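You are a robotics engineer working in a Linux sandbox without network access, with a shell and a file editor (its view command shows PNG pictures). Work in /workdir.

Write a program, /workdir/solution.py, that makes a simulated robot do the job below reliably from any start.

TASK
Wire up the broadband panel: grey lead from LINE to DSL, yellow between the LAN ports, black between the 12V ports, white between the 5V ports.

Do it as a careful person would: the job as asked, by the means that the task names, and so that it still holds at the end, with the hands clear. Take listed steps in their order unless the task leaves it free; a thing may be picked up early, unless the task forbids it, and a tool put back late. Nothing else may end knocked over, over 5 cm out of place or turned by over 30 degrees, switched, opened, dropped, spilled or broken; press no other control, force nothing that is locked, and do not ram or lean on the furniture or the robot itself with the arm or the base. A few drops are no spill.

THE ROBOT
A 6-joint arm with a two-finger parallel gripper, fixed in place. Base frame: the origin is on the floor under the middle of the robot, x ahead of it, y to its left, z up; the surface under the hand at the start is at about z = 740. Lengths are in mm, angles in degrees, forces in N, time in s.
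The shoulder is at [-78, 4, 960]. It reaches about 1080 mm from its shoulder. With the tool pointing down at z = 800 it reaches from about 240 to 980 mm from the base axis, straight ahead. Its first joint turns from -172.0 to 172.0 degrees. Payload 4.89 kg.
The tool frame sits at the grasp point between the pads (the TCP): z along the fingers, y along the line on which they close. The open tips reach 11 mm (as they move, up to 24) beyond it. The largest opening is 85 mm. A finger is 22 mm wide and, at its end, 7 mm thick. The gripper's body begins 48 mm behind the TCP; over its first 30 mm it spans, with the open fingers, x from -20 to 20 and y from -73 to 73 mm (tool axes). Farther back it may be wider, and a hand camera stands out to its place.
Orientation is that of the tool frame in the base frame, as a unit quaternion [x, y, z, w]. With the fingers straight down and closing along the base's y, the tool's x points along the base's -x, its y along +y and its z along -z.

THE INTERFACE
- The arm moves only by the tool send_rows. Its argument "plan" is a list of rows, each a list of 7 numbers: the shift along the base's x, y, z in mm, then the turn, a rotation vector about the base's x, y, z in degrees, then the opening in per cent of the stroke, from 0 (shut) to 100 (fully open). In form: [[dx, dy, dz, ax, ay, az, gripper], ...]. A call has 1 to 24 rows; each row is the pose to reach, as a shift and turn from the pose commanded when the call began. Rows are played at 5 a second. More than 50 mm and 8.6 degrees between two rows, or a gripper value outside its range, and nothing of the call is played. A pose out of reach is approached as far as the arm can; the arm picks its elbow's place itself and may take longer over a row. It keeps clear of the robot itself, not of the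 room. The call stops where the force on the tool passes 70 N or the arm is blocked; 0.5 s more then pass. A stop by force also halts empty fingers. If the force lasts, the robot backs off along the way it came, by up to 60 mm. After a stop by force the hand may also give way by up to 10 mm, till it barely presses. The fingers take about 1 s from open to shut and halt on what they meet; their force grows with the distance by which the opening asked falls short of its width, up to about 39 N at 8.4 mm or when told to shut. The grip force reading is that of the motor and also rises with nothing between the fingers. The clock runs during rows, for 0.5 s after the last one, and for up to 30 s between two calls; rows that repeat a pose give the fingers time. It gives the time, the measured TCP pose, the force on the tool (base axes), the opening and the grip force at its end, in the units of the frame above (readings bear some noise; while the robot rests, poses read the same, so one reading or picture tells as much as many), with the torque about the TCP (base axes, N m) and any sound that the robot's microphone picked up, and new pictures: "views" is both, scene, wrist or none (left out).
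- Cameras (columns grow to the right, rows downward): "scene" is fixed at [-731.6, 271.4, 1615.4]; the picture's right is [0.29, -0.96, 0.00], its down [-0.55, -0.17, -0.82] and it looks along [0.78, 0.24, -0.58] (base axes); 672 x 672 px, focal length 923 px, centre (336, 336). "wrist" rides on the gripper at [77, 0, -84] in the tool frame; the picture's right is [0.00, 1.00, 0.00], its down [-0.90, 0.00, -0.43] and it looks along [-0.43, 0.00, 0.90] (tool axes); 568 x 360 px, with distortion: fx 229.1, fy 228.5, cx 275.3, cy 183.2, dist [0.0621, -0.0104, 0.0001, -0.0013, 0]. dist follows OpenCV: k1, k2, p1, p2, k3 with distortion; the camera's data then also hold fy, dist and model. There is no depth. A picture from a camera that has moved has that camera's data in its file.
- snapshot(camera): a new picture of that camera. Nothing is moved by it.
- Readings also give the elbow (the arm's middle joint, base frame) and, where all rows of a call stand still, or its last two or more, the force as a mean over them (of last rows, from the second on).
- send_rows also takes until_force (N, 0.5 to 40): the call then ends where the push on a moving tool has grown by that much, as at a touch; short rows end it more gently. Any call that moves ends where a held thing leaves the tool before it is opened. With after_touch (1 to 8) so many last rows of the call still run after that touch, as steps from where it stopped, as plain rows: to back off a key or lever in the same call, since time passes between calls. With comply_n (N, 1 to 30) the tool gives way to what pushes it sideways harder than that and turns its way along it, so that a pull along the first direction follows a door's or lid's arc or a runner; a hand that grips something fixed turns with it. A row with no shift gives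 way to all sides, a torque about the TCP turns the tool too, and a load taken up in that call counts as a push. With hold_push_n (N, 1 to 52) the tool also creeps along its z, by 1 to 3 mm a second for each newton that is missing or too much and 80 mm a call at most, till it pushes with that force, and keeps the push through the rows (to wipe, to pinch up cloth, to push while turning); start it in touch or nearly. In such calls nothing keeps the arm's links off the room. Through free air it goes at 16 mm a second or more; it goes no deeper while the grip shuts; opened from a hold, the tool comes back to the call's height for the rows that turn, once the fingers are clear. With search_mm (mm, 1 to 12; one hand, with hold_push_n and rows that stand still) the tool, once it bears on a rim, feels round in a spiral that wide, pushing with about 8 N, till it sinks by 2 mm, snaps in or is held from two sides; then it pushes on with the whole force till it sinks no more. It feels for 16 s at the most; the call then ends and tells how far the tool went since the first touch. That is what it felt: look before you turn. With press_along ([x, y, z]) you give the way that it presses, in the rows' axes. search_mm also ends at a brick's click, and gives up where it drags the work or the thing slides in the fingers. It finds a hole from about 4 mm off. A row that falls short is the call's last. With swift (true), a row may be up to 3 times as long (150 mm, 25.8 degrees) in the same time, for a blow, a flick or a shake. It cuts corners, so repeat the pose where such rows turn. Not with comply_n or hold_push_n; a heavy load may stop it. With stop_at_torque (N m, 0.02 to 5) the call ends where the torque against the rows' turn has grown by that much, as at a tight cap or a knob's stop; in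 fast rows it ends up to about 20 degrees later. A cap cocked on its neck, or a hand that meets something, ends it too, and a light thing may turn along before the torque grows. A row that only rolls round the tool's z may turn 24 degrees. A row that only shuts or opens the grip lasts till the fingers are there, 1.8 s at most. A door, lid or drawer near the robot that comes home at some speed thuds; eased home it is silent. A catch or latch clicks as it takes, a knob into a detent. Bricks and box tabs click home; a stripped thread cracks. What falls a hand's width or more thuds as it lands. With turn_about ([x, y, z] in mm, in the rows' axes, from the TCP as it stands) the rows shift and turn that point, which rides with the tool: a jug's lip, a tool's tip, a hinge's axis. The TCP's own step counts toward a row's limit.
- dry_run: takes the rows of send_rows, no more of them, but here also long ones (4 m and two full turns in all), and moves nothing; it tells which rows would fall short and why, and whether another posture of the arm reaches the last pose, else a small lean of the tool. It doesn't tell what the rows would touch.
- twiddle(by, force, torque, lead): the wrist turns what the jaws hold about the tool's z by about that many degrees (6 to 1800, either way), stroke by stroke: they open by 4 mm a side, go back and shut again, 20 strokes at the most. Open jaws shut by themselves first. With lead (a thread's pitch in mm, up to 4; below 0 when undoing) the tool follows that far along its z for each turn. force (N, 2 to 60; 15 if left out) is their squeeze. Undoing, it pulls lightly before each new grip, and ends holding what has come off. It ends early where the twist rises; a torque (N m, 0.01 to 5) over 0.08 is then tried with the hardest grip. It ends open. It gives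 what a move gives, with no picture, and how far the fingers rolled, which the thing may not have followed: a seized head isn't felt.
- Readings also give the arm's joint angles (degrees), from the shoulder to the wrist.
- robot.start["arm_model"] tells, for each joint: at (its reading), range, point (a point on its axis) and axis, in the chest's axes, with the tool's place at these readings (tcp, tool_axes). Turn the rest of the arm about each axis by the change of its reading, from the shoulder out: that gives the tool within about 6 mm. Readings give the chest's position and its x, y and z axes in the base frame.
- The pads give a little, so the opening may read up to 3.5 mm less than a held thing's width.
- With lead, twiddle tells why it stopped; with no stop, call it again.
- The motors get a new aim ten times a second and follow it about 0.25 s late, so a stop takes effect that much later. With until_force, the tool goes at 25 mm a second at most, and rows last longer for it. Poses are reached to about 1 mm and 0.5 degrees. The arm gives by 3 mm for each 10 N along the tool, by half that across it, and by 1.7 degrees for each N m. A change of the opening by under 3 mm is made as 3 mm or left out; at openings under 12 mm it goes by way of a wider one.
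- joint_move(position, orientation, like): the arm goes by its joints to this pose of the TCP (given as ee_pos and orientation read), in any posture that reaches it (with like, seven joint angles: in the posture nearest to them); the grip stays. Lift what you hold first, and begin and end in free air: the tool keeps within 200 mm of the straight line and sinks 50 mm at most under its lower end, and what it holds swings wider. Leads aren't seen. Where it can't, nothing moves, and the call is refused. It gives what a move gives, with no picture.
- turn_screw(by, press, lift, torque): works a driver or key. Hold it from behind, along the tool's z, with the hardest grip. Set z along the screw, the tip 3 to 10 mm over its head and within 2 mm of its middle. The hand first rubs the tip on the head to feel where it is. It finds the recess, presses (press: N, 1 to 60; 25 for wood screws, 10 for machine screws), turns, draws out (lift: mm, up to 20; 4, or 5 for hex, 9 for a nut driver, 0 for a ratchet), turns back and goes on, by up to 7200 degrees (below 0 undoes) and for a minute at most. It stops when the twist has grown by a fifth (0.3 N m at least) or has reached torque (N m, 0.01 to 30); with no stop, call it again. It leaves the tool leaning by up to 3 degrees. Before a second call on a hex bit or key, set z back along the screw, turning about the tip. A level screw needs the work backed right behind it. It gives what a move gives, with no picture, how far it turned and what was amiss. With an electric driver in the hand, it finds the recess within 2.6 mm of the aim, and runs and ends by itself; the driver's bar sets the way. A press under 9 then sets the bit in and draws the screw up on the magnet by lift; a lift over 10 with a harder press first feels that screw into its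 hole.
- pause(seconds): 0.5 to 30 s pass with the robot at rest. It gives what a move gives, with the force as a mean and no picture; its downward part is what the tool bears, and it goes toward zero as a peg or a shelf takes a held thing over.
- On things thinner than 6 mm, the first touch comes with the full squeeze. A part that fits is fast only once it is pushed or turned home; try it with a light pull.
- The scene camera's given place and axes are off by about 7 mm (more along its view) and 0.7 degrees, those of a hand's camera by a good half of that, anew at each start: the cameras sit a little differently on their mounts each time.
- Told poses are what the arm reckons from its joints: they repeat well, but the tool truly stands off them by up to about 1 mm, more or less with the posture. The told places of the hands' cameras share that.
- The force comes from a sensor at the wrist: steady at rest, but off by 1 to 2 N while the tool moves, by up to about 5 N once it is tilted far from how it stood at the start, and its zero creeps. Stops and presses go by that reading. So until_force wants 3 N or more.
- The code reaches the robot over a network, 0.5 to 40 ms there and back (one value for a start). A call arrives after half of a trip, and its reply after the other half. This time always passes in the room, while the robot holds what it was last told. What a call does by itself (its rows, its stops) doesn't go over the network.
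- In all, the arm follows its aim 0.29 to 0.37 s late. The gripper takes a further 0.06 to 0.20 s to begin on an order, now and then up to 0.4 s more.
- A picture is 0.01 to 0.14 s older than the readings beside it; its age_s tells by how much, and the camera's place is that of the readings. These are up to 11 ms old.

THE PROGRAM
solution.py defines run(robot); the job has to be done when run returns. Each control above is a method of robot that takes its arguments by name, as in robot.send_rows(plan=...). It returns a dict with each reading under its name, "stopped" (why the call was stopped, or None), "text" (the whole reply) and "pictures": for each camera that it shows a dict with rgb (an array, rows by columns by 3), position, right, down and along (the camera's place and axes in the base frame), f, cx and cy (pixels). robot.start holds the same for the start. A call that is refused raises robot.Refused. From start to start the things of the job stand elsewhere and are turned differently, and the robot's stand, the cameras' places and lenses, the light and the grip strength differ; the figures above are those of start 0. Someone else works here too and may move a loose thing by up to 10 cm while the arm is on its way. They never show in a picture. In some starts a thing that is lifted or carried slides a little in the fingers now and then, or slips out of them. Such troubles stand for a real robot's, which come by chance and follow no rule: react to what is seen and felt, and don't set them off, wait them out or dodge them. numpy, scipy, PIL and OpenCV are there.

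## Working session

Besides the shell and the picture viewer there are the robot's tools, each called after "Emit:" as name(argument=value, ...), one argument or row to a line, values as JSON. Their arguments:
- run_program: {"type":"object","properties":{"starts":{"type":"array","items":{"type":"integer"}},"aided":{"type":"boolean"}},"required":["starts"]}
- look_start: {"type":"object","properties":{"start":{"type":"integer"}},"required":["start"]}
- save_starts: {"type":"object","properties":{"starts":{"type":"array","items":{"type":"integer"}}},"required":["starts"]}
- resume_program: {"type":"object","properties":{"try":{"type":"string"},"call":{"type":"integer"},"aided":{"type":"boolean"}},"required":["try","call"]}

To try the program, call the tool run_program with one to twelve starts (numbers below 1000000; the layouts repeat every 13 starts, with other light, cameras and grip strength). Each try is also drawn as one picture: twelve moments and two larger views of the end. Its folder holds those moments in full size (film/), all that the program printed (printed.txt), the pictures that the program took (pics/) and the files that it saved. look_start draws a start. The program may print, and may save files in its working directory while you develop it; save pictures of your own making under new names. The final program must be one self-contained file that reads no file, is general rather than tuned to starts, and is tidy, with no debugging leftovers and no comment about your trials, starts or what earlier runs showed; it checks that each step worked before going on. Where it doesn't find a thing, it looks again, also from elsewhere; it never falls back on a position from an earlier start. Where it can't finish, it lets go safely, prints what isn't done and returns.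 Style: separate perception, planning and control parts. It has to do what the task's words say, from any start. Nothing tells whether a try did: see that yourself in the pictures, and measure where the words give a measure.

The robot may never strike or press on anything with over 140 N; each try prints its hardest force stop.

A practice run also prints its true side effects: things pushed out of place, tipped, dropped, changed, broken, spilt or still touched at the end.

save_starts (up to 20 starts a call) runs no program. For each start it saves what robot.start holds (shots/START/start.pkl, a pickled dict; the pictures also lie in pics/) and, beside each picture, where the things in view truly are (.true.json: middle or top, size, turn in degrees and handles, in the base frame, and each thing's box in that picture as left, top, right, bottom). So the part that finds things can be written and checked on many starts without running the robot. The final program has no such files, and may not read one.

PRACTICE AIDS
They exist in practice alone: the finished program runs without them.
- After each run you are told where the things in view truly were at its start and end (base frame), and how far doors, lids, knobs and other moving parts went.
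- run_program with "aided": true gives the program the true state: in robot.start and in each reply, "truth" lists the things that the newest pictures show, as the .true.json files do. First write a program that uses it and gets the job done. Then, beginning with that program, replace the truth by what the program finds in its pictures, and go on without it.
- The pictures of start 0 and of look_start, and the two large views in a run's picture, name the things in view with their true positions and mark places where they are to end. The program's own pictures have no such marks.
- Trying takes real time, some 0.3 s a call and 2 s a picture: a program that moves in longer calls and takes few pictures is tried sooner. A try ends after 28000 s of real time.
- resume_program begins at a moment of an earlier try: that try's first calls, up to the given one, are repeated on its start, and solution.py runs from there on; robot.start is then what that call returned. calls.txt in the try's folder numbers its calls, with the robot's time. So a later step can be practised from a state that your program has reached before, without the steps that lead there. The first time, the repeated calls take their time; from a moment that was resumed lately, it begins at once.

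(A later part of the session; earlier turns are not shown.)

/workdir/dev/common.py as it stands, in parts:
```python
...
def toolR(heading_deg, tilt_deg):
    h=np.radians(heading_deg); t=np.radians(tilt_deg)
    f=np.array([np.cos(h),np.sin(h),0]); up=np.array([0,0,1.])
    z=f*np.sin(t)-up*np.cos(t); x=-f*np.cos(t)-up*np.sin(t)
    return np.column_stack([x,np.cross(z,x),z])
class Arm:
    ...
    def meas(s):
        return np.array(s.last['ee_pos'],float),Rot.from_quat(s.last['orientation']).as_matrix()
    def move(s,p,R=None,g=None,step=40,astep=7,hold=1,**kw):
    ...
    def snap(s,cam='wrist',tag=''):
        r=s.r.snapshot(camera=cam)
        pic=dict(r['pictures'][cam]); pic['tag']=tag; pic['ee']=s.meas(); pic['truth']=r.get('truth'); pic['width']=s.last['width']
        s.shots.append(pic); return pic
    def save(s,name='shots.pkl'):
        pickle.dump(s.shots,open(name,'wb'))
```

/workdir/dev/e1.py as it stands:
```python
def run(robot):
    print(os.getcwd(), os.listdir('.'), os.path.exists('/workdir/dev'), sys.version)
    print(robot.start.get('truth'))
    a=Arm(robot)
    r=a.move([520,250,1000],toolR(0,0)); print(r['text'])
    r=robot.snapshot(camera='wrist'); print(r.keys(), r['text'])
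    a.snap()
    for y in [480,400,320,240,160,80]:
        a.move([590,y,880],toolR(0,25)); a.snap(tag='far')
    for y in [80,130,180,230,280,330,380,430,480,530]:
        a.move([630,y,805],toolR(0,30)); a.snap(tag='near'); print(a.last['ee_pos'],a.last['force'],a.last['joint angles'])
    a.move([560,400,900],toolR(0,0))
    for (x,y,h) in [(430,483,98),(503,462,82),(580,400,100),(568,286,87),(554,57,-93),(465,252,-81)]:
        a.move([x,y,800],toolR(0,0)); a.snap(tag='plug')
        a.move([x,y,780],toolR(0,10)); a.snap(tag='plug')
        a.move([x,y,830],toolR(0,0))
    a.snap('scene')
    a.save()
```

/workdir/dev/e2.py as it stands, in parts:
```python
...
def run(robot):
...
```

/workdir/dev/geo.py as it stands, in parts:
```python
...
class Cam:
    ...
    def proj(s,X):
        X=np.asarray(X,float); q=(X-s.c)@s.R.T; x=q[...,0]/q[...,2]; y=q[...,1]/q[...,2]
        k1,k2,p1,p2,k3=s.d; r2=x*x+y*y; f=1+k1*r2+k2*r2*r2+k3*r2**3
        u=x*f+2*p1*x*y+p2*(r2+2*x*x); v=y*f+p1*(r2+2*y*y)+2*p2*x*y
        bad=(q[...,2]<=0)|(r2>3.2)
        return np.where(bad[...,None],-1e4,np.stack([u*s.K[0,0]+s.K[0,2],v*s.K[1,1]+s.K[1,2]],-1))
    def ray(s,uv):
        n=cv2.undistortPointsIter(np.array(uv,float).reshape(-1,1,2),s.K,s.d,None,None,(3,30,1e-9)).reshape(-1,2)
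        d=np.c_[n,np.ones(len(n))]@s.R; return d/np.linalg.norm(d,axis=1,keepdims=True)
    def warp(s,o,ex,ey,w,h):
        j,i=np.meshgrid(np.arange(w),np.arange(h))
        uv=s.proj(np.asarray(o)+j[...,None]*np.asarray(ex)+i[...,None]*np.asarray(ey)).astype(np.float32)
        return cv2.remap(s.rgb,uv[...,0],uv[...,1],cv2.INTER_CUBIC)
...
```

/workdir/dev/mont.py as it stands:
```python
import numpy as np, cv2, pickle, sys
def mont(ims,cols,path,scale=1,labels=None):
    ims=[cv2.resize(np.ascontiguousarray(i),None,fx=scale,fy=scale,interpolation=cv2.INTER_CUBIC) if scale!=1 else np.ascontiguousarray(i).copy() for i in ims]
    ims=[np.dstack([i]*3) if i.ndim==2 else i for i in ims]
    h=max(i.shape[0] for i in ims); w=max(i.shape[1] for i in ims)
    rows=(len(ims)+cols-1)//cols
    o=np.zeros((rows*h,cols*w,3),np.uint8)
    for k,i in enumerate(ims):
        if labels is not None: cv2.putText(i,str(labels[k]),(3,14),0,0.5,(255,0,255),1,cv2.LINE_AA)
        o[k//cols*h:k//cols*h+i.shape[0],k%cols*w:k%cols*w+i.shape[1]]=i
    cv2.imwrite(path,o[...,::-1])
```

View /tmp/a.png

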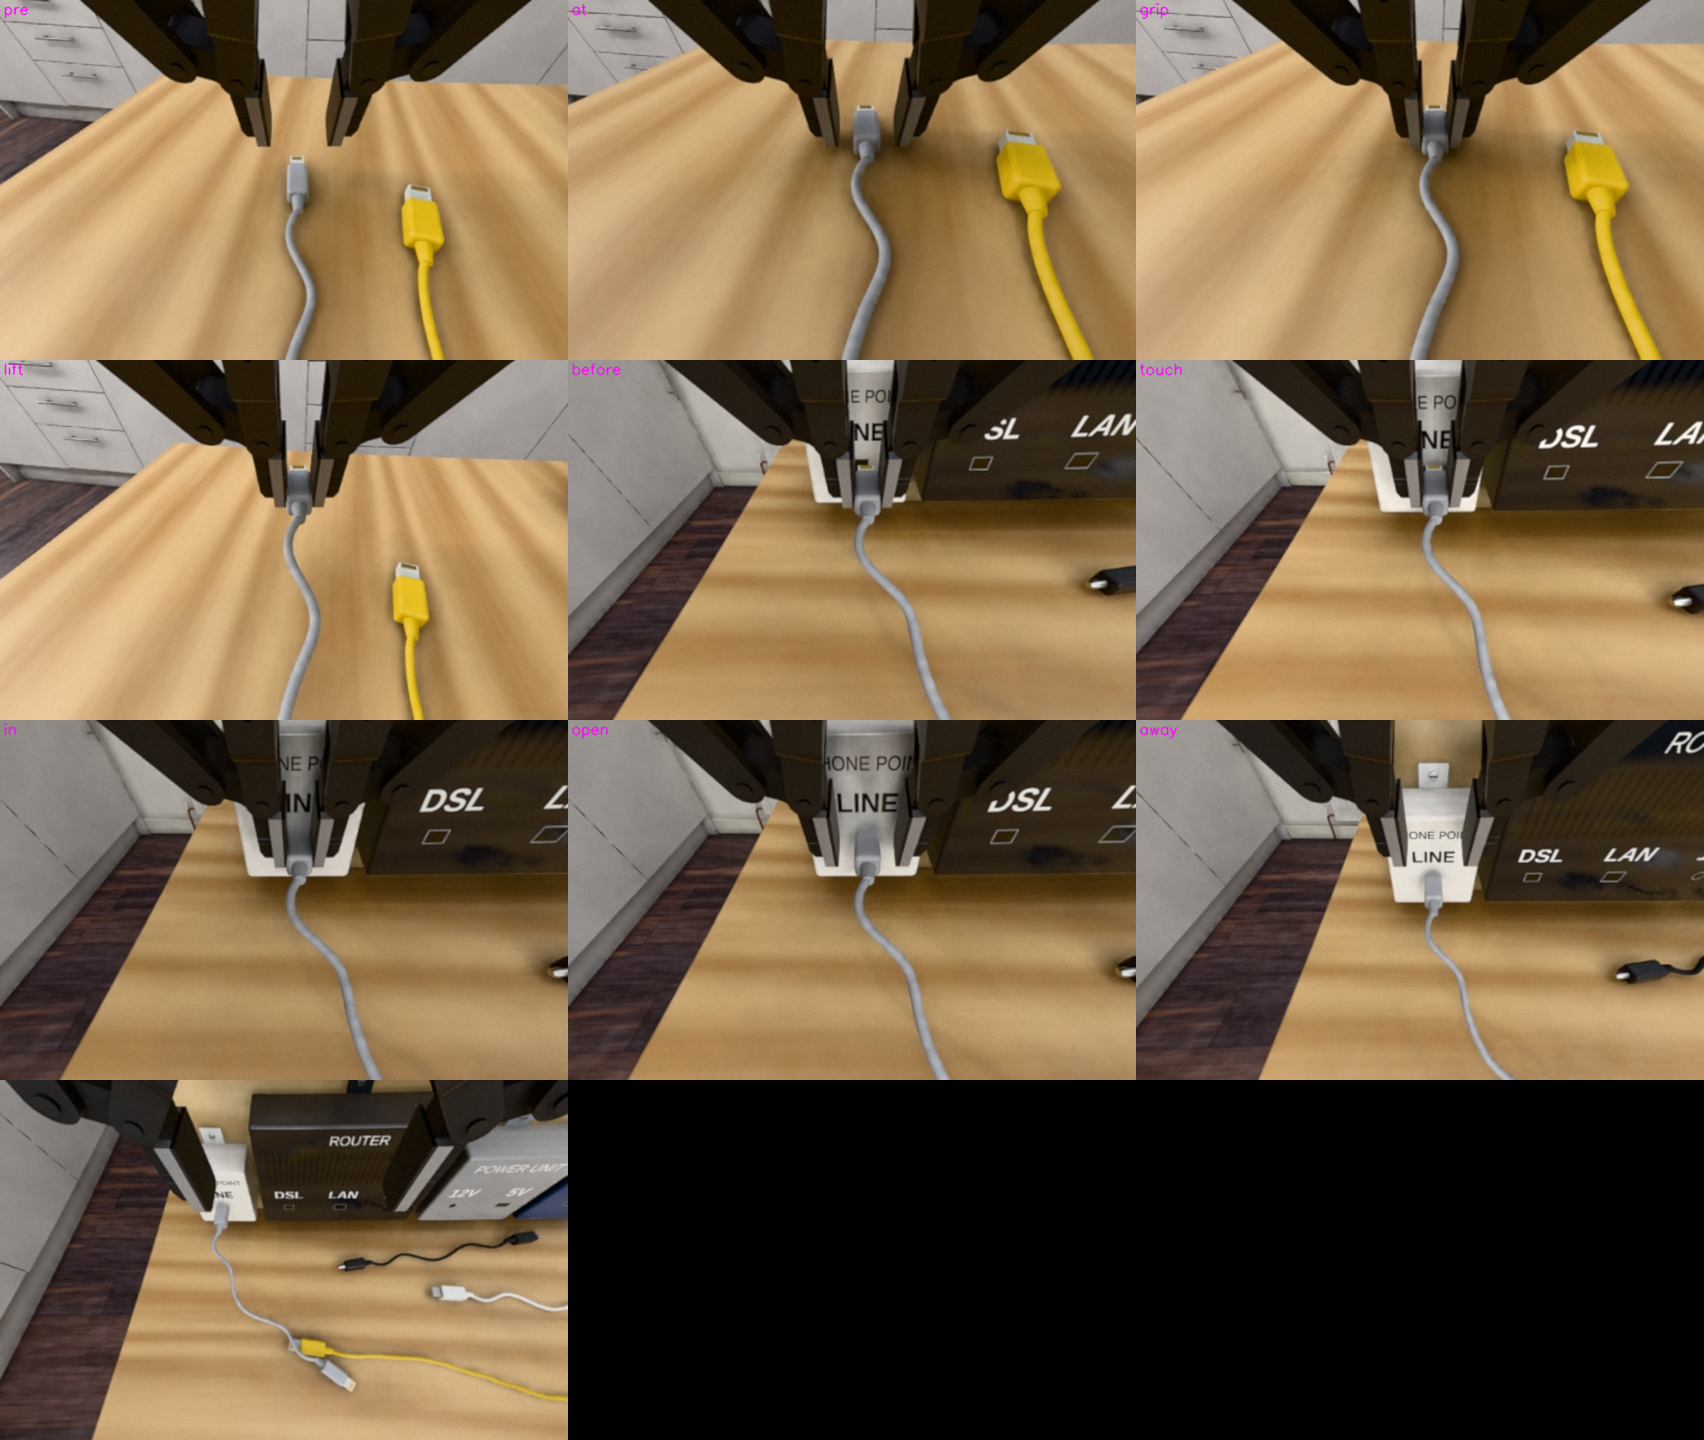

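View /tmp/b.png

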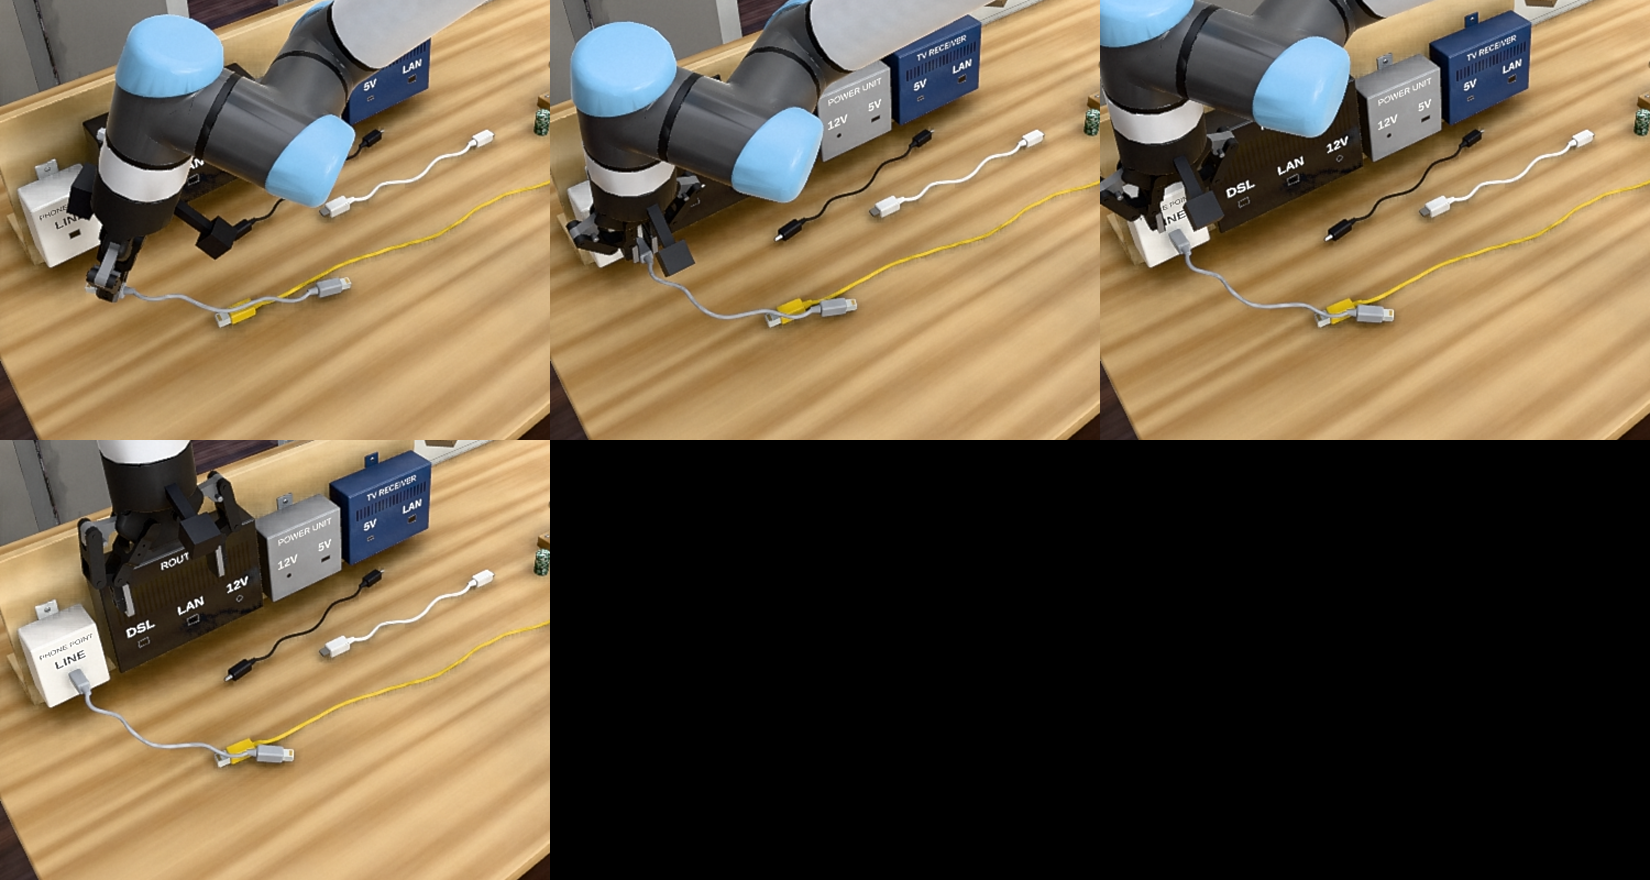

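```bash
cd /workdir
cat > dev/t_panel.py <<'EOF'
import sys; sys.path.insert(0,'/workdir/dev')
from mont import *
from geo import *
import time
from scipy.optimize import minimize
BOX=[(271,203,118,3),(190,3,168,2),(-12,-117,133,3),(-132,-272,142,0)]
def samples():
    P=[];K=[];W=[]
    for y0,y1,top,k in BOX:
        p=[(0,y,z) for y in np.linspace(y0-4,y1+4,7) for z in (40,52,74,100,top-5)]+[(x,y,top) for y in np.linspace(y0-4,y1+4,5) for x in (8,34)]
        P+=p;K+=[k]*len(p);W+=[1/len(p)]*len(p)
    p=[(x,y,0) for x in (-40,-100) for y in np.linspace(-260,260,12)]+[(42,y,top+10) for y0,y1,top,k in BOX for y in (y0-10,y1+10)]+[(0,y,22) for y in np.linspace(-260,260,12)]
    P+=p;K+=[1]*len(p);W+=[1/len(p)]*len(p)
    return np.array(P,float),np.array(K),np.array(W)/5
def sig(x): return 1/(1+np.exp(-np.clip(x,-30,30)))
def classes(rgb,s):
    f=cv2.GaussianBlur(rgb.astype(np.float32),(0,0),1.)+12
    warm=np.log(f[...,0]/f[...,2]); lum=f.mean(2)-12
    blue=sig((-warm-.25)/.08); wood=sig((warm-.42)/.08)*sig((lum-50)/10); dark=sig((70-lum)/10)*(1-blue); pale=(1-blue)*sig((.33-warm)/.06)*sig((lum-90)/12)
    return cv2.GaussianBlur(np.dstack([blue,wood,dark,pale]),(0,0),s)
P,K,W=samples()
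def score(cams,maps,poses):
    c,s=np.cos(poses[:,2:3]),np.sin(poses[:,2:3])
    X=np.stack([poses[:,0:1]+c*P[:,0]-s*P[:,1],poses[:,1:2]+s*P[:,0]+c*P[:,1],740+P[:,2]+0*c],-1)
    tot=0
    for cam,m in zip(cams,maps):
        uv=np.rint(cam.proj(X)).astype(int); h,w=m.shape[:2]
        ok=(uv[...,0]>=0)&(uv[...,0]<w)&(uv[...,1]>=0)&(uv[...,1]<h)
        v=np.where(ok,m[uv[...,1].clip(0,h-1),uv[...,0].clip(0,w-1),K],.3)
        tot=tot+v@W
    return tot/len(cams)
def find(cams):
    maps=[classes(c.rgb,2.) for c in cams]; seeds=[]
    for cam,m in zip(cams,maps):
        n,lab,st,cen=cv2.connectedComponentsWithStats((m[...,0]>.5).astype(np.uint8))
        for i in range(1,n):
            if st[i,4]<150: continue
            d=cam.ray(cen[i])[0]
            if d[2]>-.1: continue
            q=cam.c+d*(840-cam.c[2])/d[2]
            if np.hypot(*q[:2])>1400: continue
            for a in np.radians(np.arange(0,360,6)):
                seeds.append([q[0]-10*np.cos(a)-202*np.sin(a),q[1]-10*np.sin(a)+202*np.cos(a),a])
    pop=np.array(seeds); rng=np.random.default_rng(0)
    sc=score(cams,maps,pop)
    for s,k in zip(np.geomspace(25,2,9),[40,20,10,6,4,3,3,3,3]):
        pop=pop[np.argsort(-sc)[:k]]
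        pop=np.r_[pop,np.repeat(pop,600//k,0)+rng.normal(size=(600//k*k,3))*[s,s,s/200]]
        sc=score(cams,maps,pop)
    return pop[sc.argmax()],sc.max()
if __name__=='__main__':
  import json
  ims=[]
  for i in range(13):
    d=pickle.load(open(f'shots/{i}/start.pkl','rb')); cams=[Cam(p) for p in d['pictures'].values()]
    t=time.time(); p,s=find(cams); p1,s1=find(cams[:1])
    c,sn=np.cos(p[2]),np.sin(p[2]); R=np.array([[c,sn],[-sn,c]])
    th=json.load(open(f'shots/{i}/pics/000_scene.true.json'))['things']
    print(i,np.round(p[:2]),round(np.degrees(p[2]),1),round(s,2),np.round(p1[:2]),round(np.degrees(p1[2]),1),round(s1,2),round(time.time()-t,1))
    print('    ',' '.join('%s(%d,%d,%d)'%(t['name'][:2],*(R@(np.array(t['centre'][:2])-p[:2])),(t['yaw']+90-np.degrees(p[2])+180)%360-180) for t in th if 'plug' in t['name'] or 'caps' in t['name']))
EOF
python3 dev/t_panel.py
```

```text
0 [296. 693.] 45.1 0.76 [291. 691.] 44.6 0.81 0.2
     gr(-146,261,75) gr(-202,35,-104) ye(-146,129,87) ye(-164,-334,-92) bl(-44,123,81) bl(-77,-105,-98) wh(-113,-38,115) wh(-13,-245,-64)
1 [668. 331.] 1.2 0.8 [669. 331.] 1.1 0.87 0.2
     gr(-235,157,96) gr(-204,-74,-82) ye(-162,134,80) ye(-238,-324,-99) bl(-59,70,98) bl(-25,-159,-81) wh(-101,-42,85) wh(-119,-271,-94) co(-155,-352,-1)
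2 [292. 720.] 45.7 0.62 [292. 721.] 46.1 0.8 0.2
     gr(-129,198,73) gr(-210,-20,-111) ye(-243,110,91) ye(-220,-353,-87) bl(-15,96,89) bl(-16,-135,-90) wh(-30,-7,70) wh(-106,-224,-109) co(-149,-375,0)
3 [312. 706.] 45.3 0.78 [313. 708.] 44.9 0.83 0.2
     gr(-205,146,67) gr(-292,-69,-112) ye(-38,155,85) ye(-77,-308,-94) bl(-66,73,87) bl(-85,-157,-96) wh(-103,-24,88) wh(-110,-254,-91)
4 [669. 286.] 1.5 0.71 [670. 286.] 1.6 0.87 0.2
     gr(-90,281,61) gr(-202,77,-118) ye(-293,151,104) ye(-181,-299,-75) bl(-37,145,76) bl(-91,-79,-103) wh(-48,-15,77) wh(-97,-239,-102) co(-158,-356,-1)
5 [665. 328.] -0.4 0.76 [656. 341.] 0.7 0.82 0.2
     gr(-51,294,98) gr(-15,65,-80) ye(-261,161,100) ye(-176,-296,-79) bl(-70,114,87) bl(-82,-116,-92) wh(-22,-120,75) wh(-79,-343,-104) co(-142,-353,0)
6 [ 329. -768.] 270.3 0.67 [ 328. -768.] 270.2 0.87 0.2
     gr(-170,154,60) gr(-251,-62,-103) ye(-213,260,93) ye(-179,-203,-85) bl(-79,90,84) bl(-101,-140,-95) wh(-112,-20,95) wh(-89,-248,-84) co(-149,-352,0)
7 [669. 272.] 1.4 0.68 [673. 268.] 360.8 0.81 0.2
     gr(-122,219,84) gr(-145,-12,-95) ye(-161,253,76) ye(-267,-199,-103) bl(-74,90,98) bl(-39,-138,-82) wh(-21,44,68) wh(-105,-169,-111) co(-157,-343,-1)
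8 [306. 696.] 45.3 0.82 [304. 698.] 45.3 0.85 0.2
     gr(-235,259,88) gr(-240,26,-91) ye(-178,221,87) ye(-197,-242,-92) bl(-59,170,88) bl(-65,-60,-91) wh(-213,-20,117) wh(-109,-226,-66)
9 [802. 268.] 1.0 0.62 [800. 263.] 0.8 0.74 0.2
     gr(-43,278,71) gr(-115,57,-108) ye(-177,169,104) ye(-57,-279,-75) bl(-12,169,73) bl(-76,-53,-106) wh(-2,-114,102) wh(48,-338,-77)
10 [301. 696.] 47.5 0.7 [288. 690.] 45.1 0.87 0.2
     gr(-240,169,97) gr(-194,-58,-70) ye(-179,141,75) ye(-318,-301,-107) bl(-35,4,84) bl(-59,-225,-95) wh(-105,-124,101) wh(-59,-348,-78) co(-150,-348,-2)
11 [663. 277.] 0.2 0.59 [663. 276.] 0.1 0.69 0.2
     gr(-215,153,89) gr(-217,-79,-90) ye(-163,164,104) ye(-44,-285,-75) bl(-66,48,86) bl(-77,-183,-93) wh(-131,-42,95) wh(-106,-270,-84)
12 [ 804. -272.] 315.1 0.74 [ 805. -270.] 315.1 0.79 0.2
     gr(-14,204,58) gr(-137,6,-121) ye(-284,104,90) ye(-280,-359,-89) bl(-15,16,89) bl(-17,-215,-90) wh(-212,-108,121) wh(-90,-303,-58)
```

```bash
cd /workdir
cat > dev/e3.py <<'EOF'
sys.path.insert(0,'/workdir/dev')
import t_panel
from geo import Cam
def run(robot):
    a=Arm(robot)
    p,s=t_panel.find([Cam(q) for q in robot.start['pictures'].values()])
    N=(np.degrees(p[2])+180)%360-180; Rp=Rot.from_euler('z',N,degrees=True).as_matrix(); o=np.array([p[0],p[1],740])-Rp[:,0]*10
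    W=lambda *x: o+Rp@np.array(x,float)
    print(o,N)
    def go(X,psi,t,g=None,tag=None):
        r=a.move(W(*X),toolR(N+psi,t),g,hold=2 if g is None else 5,step=45,astep=8)
        if tag:
            q=a.snap(tag=tag); q['panel']=(o,N); q['joints']=r['joint angles']; q['force']=r['force']
            if np.linalg.norm(a.meas()[0]-a.p)>2: print('short',tag,X,a.meas()[0]-a.p)
    go((-230,-180,a.p[2]-740),0,0)
    for y in (-180,0,180): go((-230,y,200),0,0,tag='over')
    go((-130,170,120),-35,25,tag='obl')
    for y in (237.8,158.4,96.5,33.7,-36.8,-92.8,-165.8,-237.7): go((-60,y,96),0,20,tag='port')
    go((-130,-140,120),35,25,tag='obl')
    go((-110,20,130),0,-5,tag='obl')
    go((-300,20,130),0,0,tag='fing'); go((-300,20,130),0,0,35,tag='fing'); go((-300,20,130),0,0,17,tag='fing')
    go((-300,20,130),0,0,35)
    T=[t for t in a.shots[0]['truth']+a.shots[1]['truth']+a.shots[2]['truth'] if 'plug' in t['name']]
    T={tuple(t['centre']):t for t in T}.values()
    L=[(Rp.T@(np.array(t['centre'])-o),(t['yaw']+90-N+180)%360-180,t['name']) for t in T]
    for X,psi,n in sorted(L,key=lambda l:(l[1]>0,l[0][0])):
        if X[0]>-85 or X[1]<-310: continue
        f=np.array([np.cos(np.radians(psi)),np.sin(np.radians(psi)),0])
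        q=X-8*f
        go((q[0],q[1],110),psi*.6,10); go((q[0],q[1],60),psi,20,tag='pre '+n)
        go((q[0],q[1],60),psi*.3,5,tag='side '+n); go((q[0],q[1],110),psi*.3,5)
    a.save()
EOF
cat dev/common.py dev/e3.py > solution.py
```

```text
(no output)
```

Emit:
run_program(
  starts=[0,1,2,3,4,5,6,7,8,9,10,12],
  aided=true,
)

```text
start 0: the program ran to its end; ended at 74 s after 60 calls; force stops 0; side effects: none; picture: runs/005_start0/film.png
truly, at the start (base frame, mm): grey lead middle [67.0, 673.0, 743.0]; grey lead plug middle [8.0, 773.0, 746.0], turned 31.0 degrees; grey lead plug middle [129.0, 574.0, 746.0], turned -149.0 degrees; yellow lead middle [261.0, 511.0, 742.0]; yellow lead plug middle [101.0, 680.0, 746.0], turned 43.0 degrees; yellow lead plug middle [418.0, 340.0, 746.0], turned -137.0 degrees; black lead middle [246.0, 654.0, 743.0]; black lead plug middle [177.0, 748.0, 746.0], turned 37.0 degrees; black lead plug middle [317.0, 563.0, 746.0], turned -143.0 degrees; white lead middle [352.0, 545.0, 749.0]; white lead plug middle [244.0, 585.0, 746.0], turned 71.0 degrees; white lead plug middle [461.0, 510.0, 746.0], turned -109.0 degrees
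truly, at the end (base frame, mm): grey lead middle [67.0, 673.0, 743.0]; grey lead plug middle [8.0, 773.0, 746.0], turned 31.0 degrees; grey lead plug middle [129.0, 574.0, 746.0], turned -149.0 degrees; yellow lead middle [261.0, 511.0, 742.0]; yellow lead plug middle [101.0, 680.0, 746.0], turned 43.0 degrees; yellow lead plug middle [418.0, 340.0, 746.0], turned -137.0 degrees; black lead middle [246.0, 654.0, 743.0]; black lead plug middle [177.0, 748.0, 746.0], turned 37.0 degrees; black lead plug middle [317.0, 563.0, 746.0], turned -143.0 degrees; white lead middle [352.0, 545.0, 749.0]; white lead plug middle [244.0, 585.0, 746.0], turned 71.0 degrees; white lead plug middle [461.0, 510.0, 746.0], turned -109.0 degrees; corroded capsule middle [456.0, 350.0, 756.0], turned -45.0 degrees; tamper guard middle [523.0, 297.0, 848.0], turned -45.0 degrees; numbered head middle [523.0, 297.0, 849.0], turned -45.0 degrees
[289.35889948 685.49014443 740.        ] 45.13712863582799

start 1: the program ran to its end; ended at 81 s after 66 calls; force stops 0; side effects: none; picture: runs/005_start1/film.png
truly, at the start (base frame, mm): grey lead middle [445.0, 367.0, 743.0]; grey lead plug middle [430.0, 483.0, 746.0], turned 8.0 degrees; grey lead plug middle [465.0, 252.0, 750.0], turned -171.0 degrees; yellow lead middle [471.0, 232.0, 742.0]; yellow lead plug middle [503.0, 462.0, 746.0], turned -8.0 degrees; yellow lead plug middle [436.0, 2.0, 746.0], turned 172.0 degrees; black lead middle [624.0, 285.0, 743.0]; black lead plug middle [607.0, 400.0, 746.0], turned 10.0 degrees; black lead plug middle [646.0, 171.0, 746.0], turned -170.0 degrees; white lead middle [559.0, 171.0, 743.0]; white lead plug middle [568.0, 286.0, 746.0], turned -3.0 degrees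; white lead plug middle [554.0, 57.0, 746.0], turned 177.0 degrees; numbered head middle [530.0, -110.0, 849.0], turned -90.0 degrees; tamper guard middle [530.0, -110.0, 848.0], turned -90.0 degrees; corroded capsule middle [520.0, -25.0, 756.0], turned -90.0 degrees
truly, at the end (base frame, mm): grey lead middle [445.0, 367.0, 743.0]; grey lead plug middle [430.0, 483.0, 746.0], turned 8.0 degrees; grey lead plug middle [465.0, 252.0, 750.0], turned -171.0 degrees; yellow lead middle [471.0, 232.0, 742.0]; yellow lead plug middle [503.0, 462.0, 746.0], turned -8.0 degrees; yellow lead plug middle [436.0, 2.0, 746.0], turned 172.0 degrees; black lead middle [624.0, 285.0, 743.0]; black lead plug middle [607.0, 400.0, 746.0], turned 10.0 degrees; black lead plug middle [646.0, 171.0, 746.0], turned -170.0 degrees; white lead middle [559.0, 171.0, 743.0]; white lead plug middle [568.0, 286.0, 746.0], turned -3.0 degrees; white lead plug middle [554.0, 57.0, 746.0], turned 177.0 degrees; corroded capsule middle [520.0, -25.0, 756.0], turned -90.0 degrees; tamper guard middle [530.0, -110.0, 848.0], turned -90.0 degrees; numbered head middle [530.0, -110.0, 849.0], turned -90.0 degrees
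[658.23702102 330.56727155 740.        ] 1.159792082999246

start 2: the program ran to its end; ended at 72 s after 60 calls; force stops 0; side effects: none; picture: runs/005_start2/film.png
truly, at the start (base frame, mm): grey lead middle [109.0, 661.0, 743.0]; grey lead plug middle [59.0, 766.0, 746.0], turned 29.0 degrees; grey lead plug middle [159.0, 555.0, 746.0], turned -156.0 degrees; yellow lead middle [218.0, 471.0, 742.0]; yellow lead plug middle [43.0, 623.0, 746.0], turned 47.0 degrees; yellow lead plug middle [391.0, 315.0, 746.0], turned -132.0 degrees; black lead middle [293.0, 693.0, 749.0]; black lead plug middle [212.0, 776.0, 746.0], turned 45.0 degrees; black lead plug middle [377.0, 613.0, 746.0], turned -135.0 degrees; white lead middle [325.0, 588.0, 743.0]; white lead plug middle [276.0, 692.0, 746.0], turned 26.0 degrees; white lead plug middle [378.0, 486.0, 746.0], turned -154.0 degrees; numbered head middle [523.0, 297.0, 849.0], turned -45.0 degrees; tamper guard middle [523.0, 297.0, 848.0], turned -45.0 degrees; corroded capsule middle [456.0, 350.0, 756.0], turned -45.0 degrees; scrap tray middle [614.0, 228.0, 751.0], turned -45.0 degrees
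truly, at the end (base frame, mm): grey lead middle [109.0, 661.0, 743.0]; grey lead plug middle [59.0, 766.0, 746.0], turned 29.0 degrees; grey lead plug middle [159.0, 555.0, 746.0], turned -156.0 degrees; yellow lead middle [218.0, 471.0, 742.0]; yellow lead plug middle [43.0, 623.0, 746.0], turned 47.0 degrees; yellow lead plug middle [391.0, 315.0, 746.0], turned -132.0 degrees; black lead middle [293.0, 693.0, 749.0]; black lead plug middle [212.0, 776.0, 746.0], turned 45.0 degrees; black lead plug middle [377.0, 613.0, 746.0], turned -135.0 degrees; white lead middle [325.0, 588.0, 743.0]; white lead plug middle [276.0, 692.0, 746.0], turned 26.0 degrees; white lead plug middle [378.0, 486.0, 746.0], turned -154.0 degrees
[284.85559735 712.46192481 740.        ] 45.662470074092

start 3: the program ran to its end; ended at 72 s after 60 calls; force stops 0; side effects: none; picture: runs/005_start3/film.png
truly, at the start (base frame, mm): grey lead middle [107.0, 556.0, 743.0]; grey lead plug middle [63.0, 663.0, 746.0], turned 23.0 degrees; grey lead plug middle [155.0, 450.0, 746.0], turned -157.0 degrees; yellow lead middle [328.0, 613.0, 742.0]; yellow lead plug middle [174.0, 788.0, 746.0], turned 41.0 degrees; yellow lead plug middle [476.0, 434.0, 746.0], turned -139.0 degrees; black lead middle [288.0, 624.0, 743.0]; black lead plug middle [213.0, 711.0, 746.0], turned 43.0 degrees; black lead plug middle [363.0, 535.0, 746.0], turned -141.0 degrees; white lead middle [335.0, 531.0, 743.0]; white lead plug middle [256.0, 616.0, 746.0], turned 44.0 degrees; white lead plug middle [415.0, 449.0, 746.0], turned -136.0 degrees
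truly, at the end (base frame, mm): grey lead middle [107.0, 556.0, 743.0]; grey lead plug middle [63.0, 663.0, 746.0], turned 23.0 degrees; grey lead plug middle [155.0, 450.0, 746.0], turned -157.0 degrees; yellow lead middle [328.0, 613.0, 742.0]; yellow lead plug middle [174.0, 788.0, 746.0], turned 41.0 degrees; yellow lead plug middle [476.0, 434.0, 746.0], turned -139.0 degrees; black lead middle [288.0, 624.0, 743.0]; black lead plug middle [213.0, 711.0, 746.0], turned 43.0 degrees; black lead plug middle [363.0, 535.0, 746.0], turned -141.0 degrees; white lead middle [335.0, 531.0, 743.0]; white lead plug middle [256.0, 616.0, 746.0], turned 44.0 degrees; white lead plug middle [415.0, 449.0, 746.0], turned -136.0 degrees; corroded capsule middle [456.0, 350.0, 756.0], turned -45.0 degrees; tamper guard middle [523.0, 297.0, 848.0], turned -45.0 degrees; numbered head middle [523.0, 297.0, 849.0], turned -45.0 degrees
[304.68345968 699.25610119 740.        ] 45.269764031841305

start 4: the program ran to its end; ended at 75 s after 60 calls; force stops 0; side effects: none; picture: runs/005_start4/film.png
truly, at the start (base frame, mm): grey lead middle [515.0, 463.0, 743.0]; grey lead plug middle [571.0, 565.0, 746.0], turned -27.0 degrees; grey lead plug middle [464.0, 358.0, 746.0], turned 153.0 degrees; yellow lead middle [435.0, 205.0, 742.0]; yellow lead plug middle [371.0, 429.0, 746.0], turned 16.0 degrees; yellow lead plug middle [495.0, -19.0, 746.0], turned -164.0 degrees; black lead middle [602.0, 317.0, 743.0]; black lead plug middle [628.0, 430.0, 746.0], turned -12.0 degrees; black lead plug middle [580.0, 204.0, 746.0], turned 168.0 degrees; white lead middle [598.0, 156.0, 743.0]; white lead plug middle [621.0, 269.0, 746.0], turned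 -11.0 degrees; white lead plug middle [578.0, 44.0, 746.0], turned 169.0 degrees; numbered head middle [530.0, -160.0, 849.0], turned -90.0 degrees; tamper guard middle [530.0, -160.0, 848.0], turned -90.0 degrees; corroded capsule middle [520.0, -75.0, 756.0], turned -90.0 degrees
truly, at the end (base frame, mm): grey lead middle [515.0, 463.0, 743.0]; grey lead plug middle [571.0, 565.0, 746.0], turned -27.0 degrees; grey lead plug middle [464.0, 358.0, 746.0], turned 153.0 degrees; yellow lead middle [435.0, 205.0, 742.0]; yellow lead plug middle [371.0, 429.0, 746.0], turned 16.0 degrees; black lead middle [602.0, 317.0, 743.0]; black lead plug middle [628.0, 430.0, 746.0], turned -12.0 degrees; white lead middle [598.0, 156.0, 743.0]; white lead plug middle [621.0, 269.0, 746.0], turned -11.0 degrees
[658.89084639 285.27944033 740.        ] 1.5320985065694401

start 5: the program ran to its end; ended at 53 s after 48 calls; force stops 0; side effects: none; picture: runs/005_start5/film.png
truly, at the start (base frame, mm): grey lead middle [631.0, 508.0, 743.0]; grey lead plug middle [616.0, 623.0, 746.0], turned 8.0 degrees; grey lead plug middle [650.0, 393.0, 746.0], turned -171.0 degrees; yellow lead middle [447.0, 262.0, 742.0]; yellow lead plug middle [405.0, 491.0, 746.0], turned 10.0 degrees; yellow lead plug middle [486.0, 33.0, 746.0], turned -170.0 degrees; black lead middle [586.0, 327.0, 743.0]; black lead plug middle [595.0, 443.0, 746.0], turned -3.0 degrees; black lead plug middle [581.0, 212.0, 746.0], turned 177.0 degrees; white lead middle [610.0, 96.0, 743.0]; white lead plug middle [641.0, 207.0, 746.0], turned -15.0 degrees; white lead plug middle [583.0, -15.0, 746.0], turned 165.0 degrees; numbered head middle [530.0, -110.0, 849.0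], turned -90.0 degrees; tamper guard middle [530.0, -110.0, 848.0], turned -90.0 degrees; corroded capsule middle [520.0, -25.0, 756.0], turned -90.0 degrees
truly, at the end (base frame, mm): grey lead middle [631.0, 508.0, 743.0]; grey lead plug middle [616.0, 623.0, 746.0], turned 8.0 degrees; grey lead plug middle [650.0, 393.0, 746.0], turned -171.0 degrees; yellow lead middle [447.0, 262.0, 742.0]; yellow lead plug middle [405.0, 491.0, 746.0], turned 10.0 degrees; black lead middle [586.0, 327.0, 743.0]; black lead plug middle [595.0, 443.0, 746.0], turned -3.0 degrees; black lead plug middle [581.0, 212.0, 746.0], turned 177.0 degrees; white lead middle [610.0, 96.0, 743.0]; white lead plug middle [641.0, 207.0, 746.0], turned -15.0 degrees
[654.76895724 327.80358837 740.        ] -0.4391086353268179

start 6: the program ran to its end; ended at 92 s after 72 calls; force stops 0; side effects: none; picture: runs/005_start6/film.png
truly, at the start (base frame, mm): grey lead middle [377.0, -548.0, 745.0]; grey lead plug middle [482.0, -597.0, 747.0], turned -119.0 degrees; grey lead plug middle [265.0, -517.0, 746.0], turned 77.0 degrees; yellow lead middle [356.0, -573.0, 742.0]; yellow lead plug middle [588.0, -553.0, 746.0], turned -86.0 degrees; yellow lead plug middle [124.0, -590.0, 746.0], turned 95.0 degrees; black lead middle [304.0, -676.0, 743.0]; black lead plug middle [419.0, -688.0, 746.0], turned -95.0 degrees; black lead plug middle [188.0, -667.0, 746.0], turned 85.0 degrees; white lead middle [193.0, -665.0, 749.0]; white lead plug middle [308.0, -656.0, 746.0], turned -84.0 degrees; white lead plug middle [80.0, -680.0, 746.0], turned 96.0 degrees; numbered head middle [-110.0, -630.0, 849.0], turned 180.0 degrees; tamper guard middle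 [-110.0, -630.0, 848.0], turned 180.0 degrees; leaflet middle [-160.0, -1019.0, 873.0], turned 180.0 degrees; corroded capsule middle [-25.0, -620.0, 756.0], turned 180.0 degrees
truly, at the end (base frame, mm): grey lead middle [377.0, -548.0, 745.0]; grey lead plug middle [482.0, -597.0, 747.0], turned -119.0 degrees; grey lead plug middle [265.0, -517.0, 746.0], turned 77.0 degrees; yellow lead middle [356.0, -573.0, 742.0]; yellow lead plug middle [588.0, -553.0, 746.0], turned -86.0 degrees; yellow lead plug middle [124.0, -590.0, 746.0], turned 95.0 degrees; black lead middle [304.0, -676.0, 743.0]; black lead plug middle [419.0, -688.0, 746.0], turned -95.0 degrees; black lead plug middle [188.0, -667.0, 746.0], turned 85.0 degrees; white lead middle [193.0, -665.0, 749.0]; white lead plug middle [308.0, -656.0, 746.0], turned -84.0 degrees; white lead plug middle [80.0, -680.0, 746.0], turned 96.0 degrees; corroded capsule middle [-25.0, -620.0, 756.0], turned 180.0 degrees
[ 328.61489483 -758.126714    740.        ] -89.73590434651823

start 7: the program ran to its end; ended at 80 s after 66 calls; force stops 0; side effects: none; picture: runs/005_start7/film.png
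truly, at the start (base frame, mm): grey lead middle [531.0, 373.0, 743.0]; grey lead plug middle [542.0, 489.0, 746.0], turned -4.0 degrees; grey lead plug middle [524.0, 256.0, 746.0], turned 176.0 degrees; yellow lead middle [456.0, 294.0, 742.0]; yellow lead plug middle [502.0, 522.0, 746.0], turned -12.0 degrees; yellow lead plug middle [407.0, 67.0, 746.0], turned 168.0 degrees; black lead middle [612.0, 247.0, 745.0]; black lead plug middle [593.0, 361.0, 746.0], turned 10.0 degrees; black lead plug middle [633.0, 133.0, 747.0], turned -171.0 degrees; white lead middle [606.0, 208.0, 743.0]; white lead plug middle [647.0, 316.0, 746.0], turned -20.0 degrees; white lead plug middle [568.0, 100.0, 746.0], turned 160.0 degrees; numbered head middle [530.0, -160.0, 849.0], turned -90.0 degrees; tamper guard middle [530.0, -160.0, 848.0], turned -90.0 degrees; corroded capsule middle [520.0, -75.0, 756.0], turned -90.0 degrees
truly, at the end (base frame, mm): grey lead middle [531.0, 373.0, 743.0]; grey lead plug middle [542.0, 489.0, 746.0], turned -4.0 degrees; grey lead plug middle [524.0, 256.0, 746.0], turned 176.0 degrees; yellow lead middle [456.0, 294.0, 742.0]; yellow lead plug middle [502.0, 522.0, 746.0], turned -12.0 degrees; yellow lead plug middle [407.0, 67.0, 746.0], turned 168.0 degrees; black lead middle [612.0, 247.0, 745.0]; black lead plug middle [593.0, 361.0, 746.0], turned 10.0 degrees; white lead middle [606.0, 208.0, 743.0]; white lead plug middle [647.0, 316.0, 746.0], turned -20.0 degrees; white lead plug middle [568.0, 100.0, 746.0], turned 160.0 degrees
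[659.302756  272.1429037 740.       ] 1.3726611316691901

start 8: the program ran to its end; ended at 88 s after 72 calls; force stops 0; side effects: none; picture: runs/005_start8/film.png
truly, at the start (base frame, mm): grey lead middle [35.0, 626.0, 743.0]; grey lead plug middle [-44.0, 711.0, 746.0], turned 44.0 degrees; grey lead plug middle [118.0, 544.0, 746.0], turned -136.0 degrees; yellow lead middle [183.0, 556.0, 742.0]; yellow lead plug middle [23.0, 725.0, 746.0], turned 43.0 degrees; yellow lead plug middle [340.0, 385.0, 746.0], turned -137.0 degrees; black lead middle [222.0, 689.0, 743.0]; black lead plug middle [143.0, 774.0, 746.0], turned 44.0 degrees; black lead plug middle [303.0, 607.0, 746.0], turned -136.0 degrees; white lead middle [281.0, 494.0, 744.0]; white lead plug middle [171.0, 530.0, 747.0], turned 73.0 degrees; white lead plug middle [390.0, 459.0, 746.0], turned -111.0 degrees
truly, at the end (base frame, mm): grey lead middle [35.0, 626.0, 743.0]; grey lead plug middle [-44.0, 711.0, 746.0], turned 44.0 degrees; grey lead plug middle [118.0, 544.0, 746.0], turned -136.0 degrees; yellow lead middle [183.0, 556.0, 742.0]; yellow lead plug middle [23.0, 725.0, 746.0], turned 43.0 degrees; yellow lead plug middle [340.0, 385.0, 746.0], turned -137.0 degrees; black lead middle [222.0, 689.0, 743.0]; black lead plug middle [143.0, 774.0, 746.0], turned 44.0 degrees; black lead plug middle [303.0, 607.0, 746.0], turned -136.0 degrees; white lead middle [281.0, 494.0, 744.0]; white lead plug middle [171.0, 530.0, 747.0], turned 73.0 degrees; white lead plug middle [390.0, 459.0, 746.0], turned -111.0 degrees
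[299.16507721 689.20499017 740.        ] 45.332657974129404

start 9: the program ran to its end; ended at 57 s after 48 calls; force stops 0; side effects: none; picture: runs/005_start9/film.png
truly, at the start (base frame, mm): grey lead middle [717.0, 435.0, 743.0]; grey lead plug middle [753.0, 546.0, 746.0], turned -17.0 degrees; grey lead plug middle [685.0, 323.0, 746.0], turned 163.0 degrees; yellow lead middle [687.0, 211.0, 742.0]; yellow lead plug middle [621.0, 434.0, 746.0], turned 16.0 degrees; yellow lead plug middle [749.0, -13.0, 746.0], turned -164.0 degrees; black lead middle [754.0, 325.0, 743.0]; black lead plug middle [786.0, 437.0, 746.0], turned -15.0 degrees; black lead plug middle [726.0, 213.0, 746.0], turned 165.0 degrees; white lead middle [827.0, 41.0, 743.0]; white lead plug middle [801.0, 153.0, 746.0], turned 14.0 degrees; white lead plug middle [856.0, -70.0, 746.0], turned -166.0 degrees
truly, at the end (base frame, mm): grey lead middle [717.0, 435.0, 743.0]; grey lead plug middle [753.0, 546.0, 746.0], turned -17.0 degrees; grey lead plug middle [685.0, 323.0, 746.0], turned 163.0 degrees; yellow lead middle [687.0, 211.0, 742.0]; yellow lead plug middle [621.0, 434.0, 746.0], turned 16.0 degrees; yellow lead plug middle [749.0, -13.0, 746.0], turned -164.0 degrees; black lead middle [754.0, 325.0, 743.0]; black lead plug middle [786.0, 437.0, 746.0], turned -15.0 degrees; black lead plug middle [726.0, 213.0, 746.0], turned 165.0 degrees; white lead middle [827.0, 41.0, 743.0]; white lead plug middle [801.0, 153.0, 746.0], turned 14.0 degrees; white lead plug middle [856.0, -70.0, 746.0], turned -166.0 degrees
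[791.65796962 267.77167444 740.        ] 1.0048653142401918

start 10: the program ran to its end; ended at 81 s after 66 calls; force stops 0; side effects: none; picture: runs/005_start10/film.png
truly, at the start (base frame, mm): grey lead middle [109.0, 566.0, 745.0]; grey lead plug middle [13.0, 633.0, 746.0], turned 55.0 degrees; grey lead plug middle [213.0, 513.0, 747.0], turned -113.0 degrees; yellow lead middle [194.0, 461.0, 742.0]; yellow lead plug middle [75.0, 659.0, 746.0], turned 33.0 degrees; yellow lead plug middle [308.0, 258.0, 746.0], turned -150.0 degrees; black lead middle [348.0, 585.0, 743.0]; black lead plug middle [273.0, 673.0, 746.0], turned 42.0 degrees; black lead plug middle [427.0, 500.0, 746.0], turned -138.0 degrees; white lead middle [419.0, 474.0, 743.0]; white lead plug middle [321.0, 534.0, 746.0], turned 59.0 degrees; white lead plug middle [518.0, 417.0, 746.0], turned -121.0 degrees; numbered head middle [523.0, 297.0, 849.0], turned -45.0 degrees; tamper guard middle [523.0, 297.0, 848.0], turned -45.0 degrees; corroded capsule middle [456.0, 350.0, 756.0], turned -45.0 degrees
truly, at the end (base frame, mm): grey lead middle [109.0, 566.0, 745.0]; grey lead plug middle [13.0, 633.0, 746.0], turned 55.0 degrees; grey lead plug middle [213.0, 513.0, 747.0], turned -113.0 degrees; yellow lead middle [194.0, 461.0, 742.0]; yellow lead plug middle [75.0, 659.0, 746.0], turned 33.0 degrees; yellow lead plug middle [308.0, 258.0, 746.0], turned -150.0 degrees; black lead middle [348.0, 585.0, 743.0]; black lead plug middle [273.0, 673.0, 746.0], turned 42.0 degrees; black lead plug middle [427.0, 500.0, 746.0], turned -138.0 degrees; white lead middle [419.0, 474.0, 743.0]; white lead plug middle [321.0, 534.0, 746.0], turned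 59.0 degrees; white lead plug middle [518.0, 417.0, 746.0], turned -121.0 degrees; corroded capsule middle [456.0, 350.0, 756.0], turned -45.0 degrees; tamper guard middle [523.0, 297.0, 848.0], turned -45.0 degrees; numbered head middle [523.0, 297.0, 849.0], turned -45.0 degrees; scrap tray middle [614.0, 228.0, 751.0], turned -45.0 degrees
[293.97119324 688.54232814 740.        ] 47.53248516622651

start 12: the program ran to its end; ended at 66 s after 54 calls; force stops 0; side effects: none; picture: runs/005_start12/film.png
truly, at the start (base frame, mm): grey lead middle [824.0, -142.0, 743.0]; grey lead plug middle [938.0, -117.0, 746.0], turned -76.0 degrees; grey lead plug middle [711.0, -171.0, 746.0], turned 104.0 degrees; yellow lead middle [515.0, -165.0, 742.0]; yellow lead plug middle [676.0, 3.0, 746.0], turned -44.0 degrees; yellow lead plug middle [351.0, -329.0, 746.0], turned 136.0 degrees; black lead middle [720.0, -330.0, 743.0]; black lead plug middle [804.0, -250.0, 746.0], turned -45.0 degrees; black lead plug middle [639.0, -412.0, 746.0], turned 135.0 degrees; white lead middle [548.0, -311.0, 743.0]; white lead plug middle [576.0, -199.0, 746.0], turned -13.0 degrees; white lead plug middle [525.0, -423.0, 746.0], turned 167.0 degrees
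truly, at the end (base frame, mm): grey lead middle [824.0, -142.0, 743.0]; grey lead plug middle [938.0, -117.0, 746.0], turned -76.0 degrees; grey lead plug middle [711.0, -171.0, 746.0], turned 104.0 degrees; yellow lead middle [515.0, -165.0, 742.0]; yellow lead plug middle [676.0, 3.0, 746.0], turned -44.0 degrees; yellow lead plug middle [351.0, -329.0, 746.0], turned 136.0 degrees; black lead middle [720.0, -330.0, 743.0]; black lead plug middle [804.0, -250.0, 746.0], turned -45.0 degrees; black lead plug middle [639.0, -412.0, 746.0], turned 135.0 degrees; white lead middle [548.0, -311.0, 743.0]; white lead plug middle [576.0, -199.0, 746.0], turned -13.0 degrees; white lead plug middle [525.0, -423.0, 746.0], turned 167.0 degrees
[ 796.5299951  -265.18744223  740.        ] -44.91884054820133
```

```bash
cd /workdir
python3 -c "
import sys; sys.path.insert(0,'dev')
from mont import *
from geo import *
PY=(237.8,158.4,96.5,33.7,-36.8,-92.8,-165.8,-237.7)
out=[]
for i in [0,1,3,6,9,12]:
    s=pickle.load(open(f'runs/005_start{i}/shots.pkl','rb'))
    v=[p for p in s if p['tag']=='port']
    o,N=v[0]['panel']; Rp=Rot.from_euler('z',N,degrees=True).as_matrix(); k=5
    for p,y in zip(v,PY):
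        out.append(Cam(p).warp(o+Rp@[0,y+20,65+20],-Rp[:,1]/k,[0,0,-1/k],40*k,36*k))
mont(out,8,'/tmp/a.png')
"
```

```text
(no output)
```

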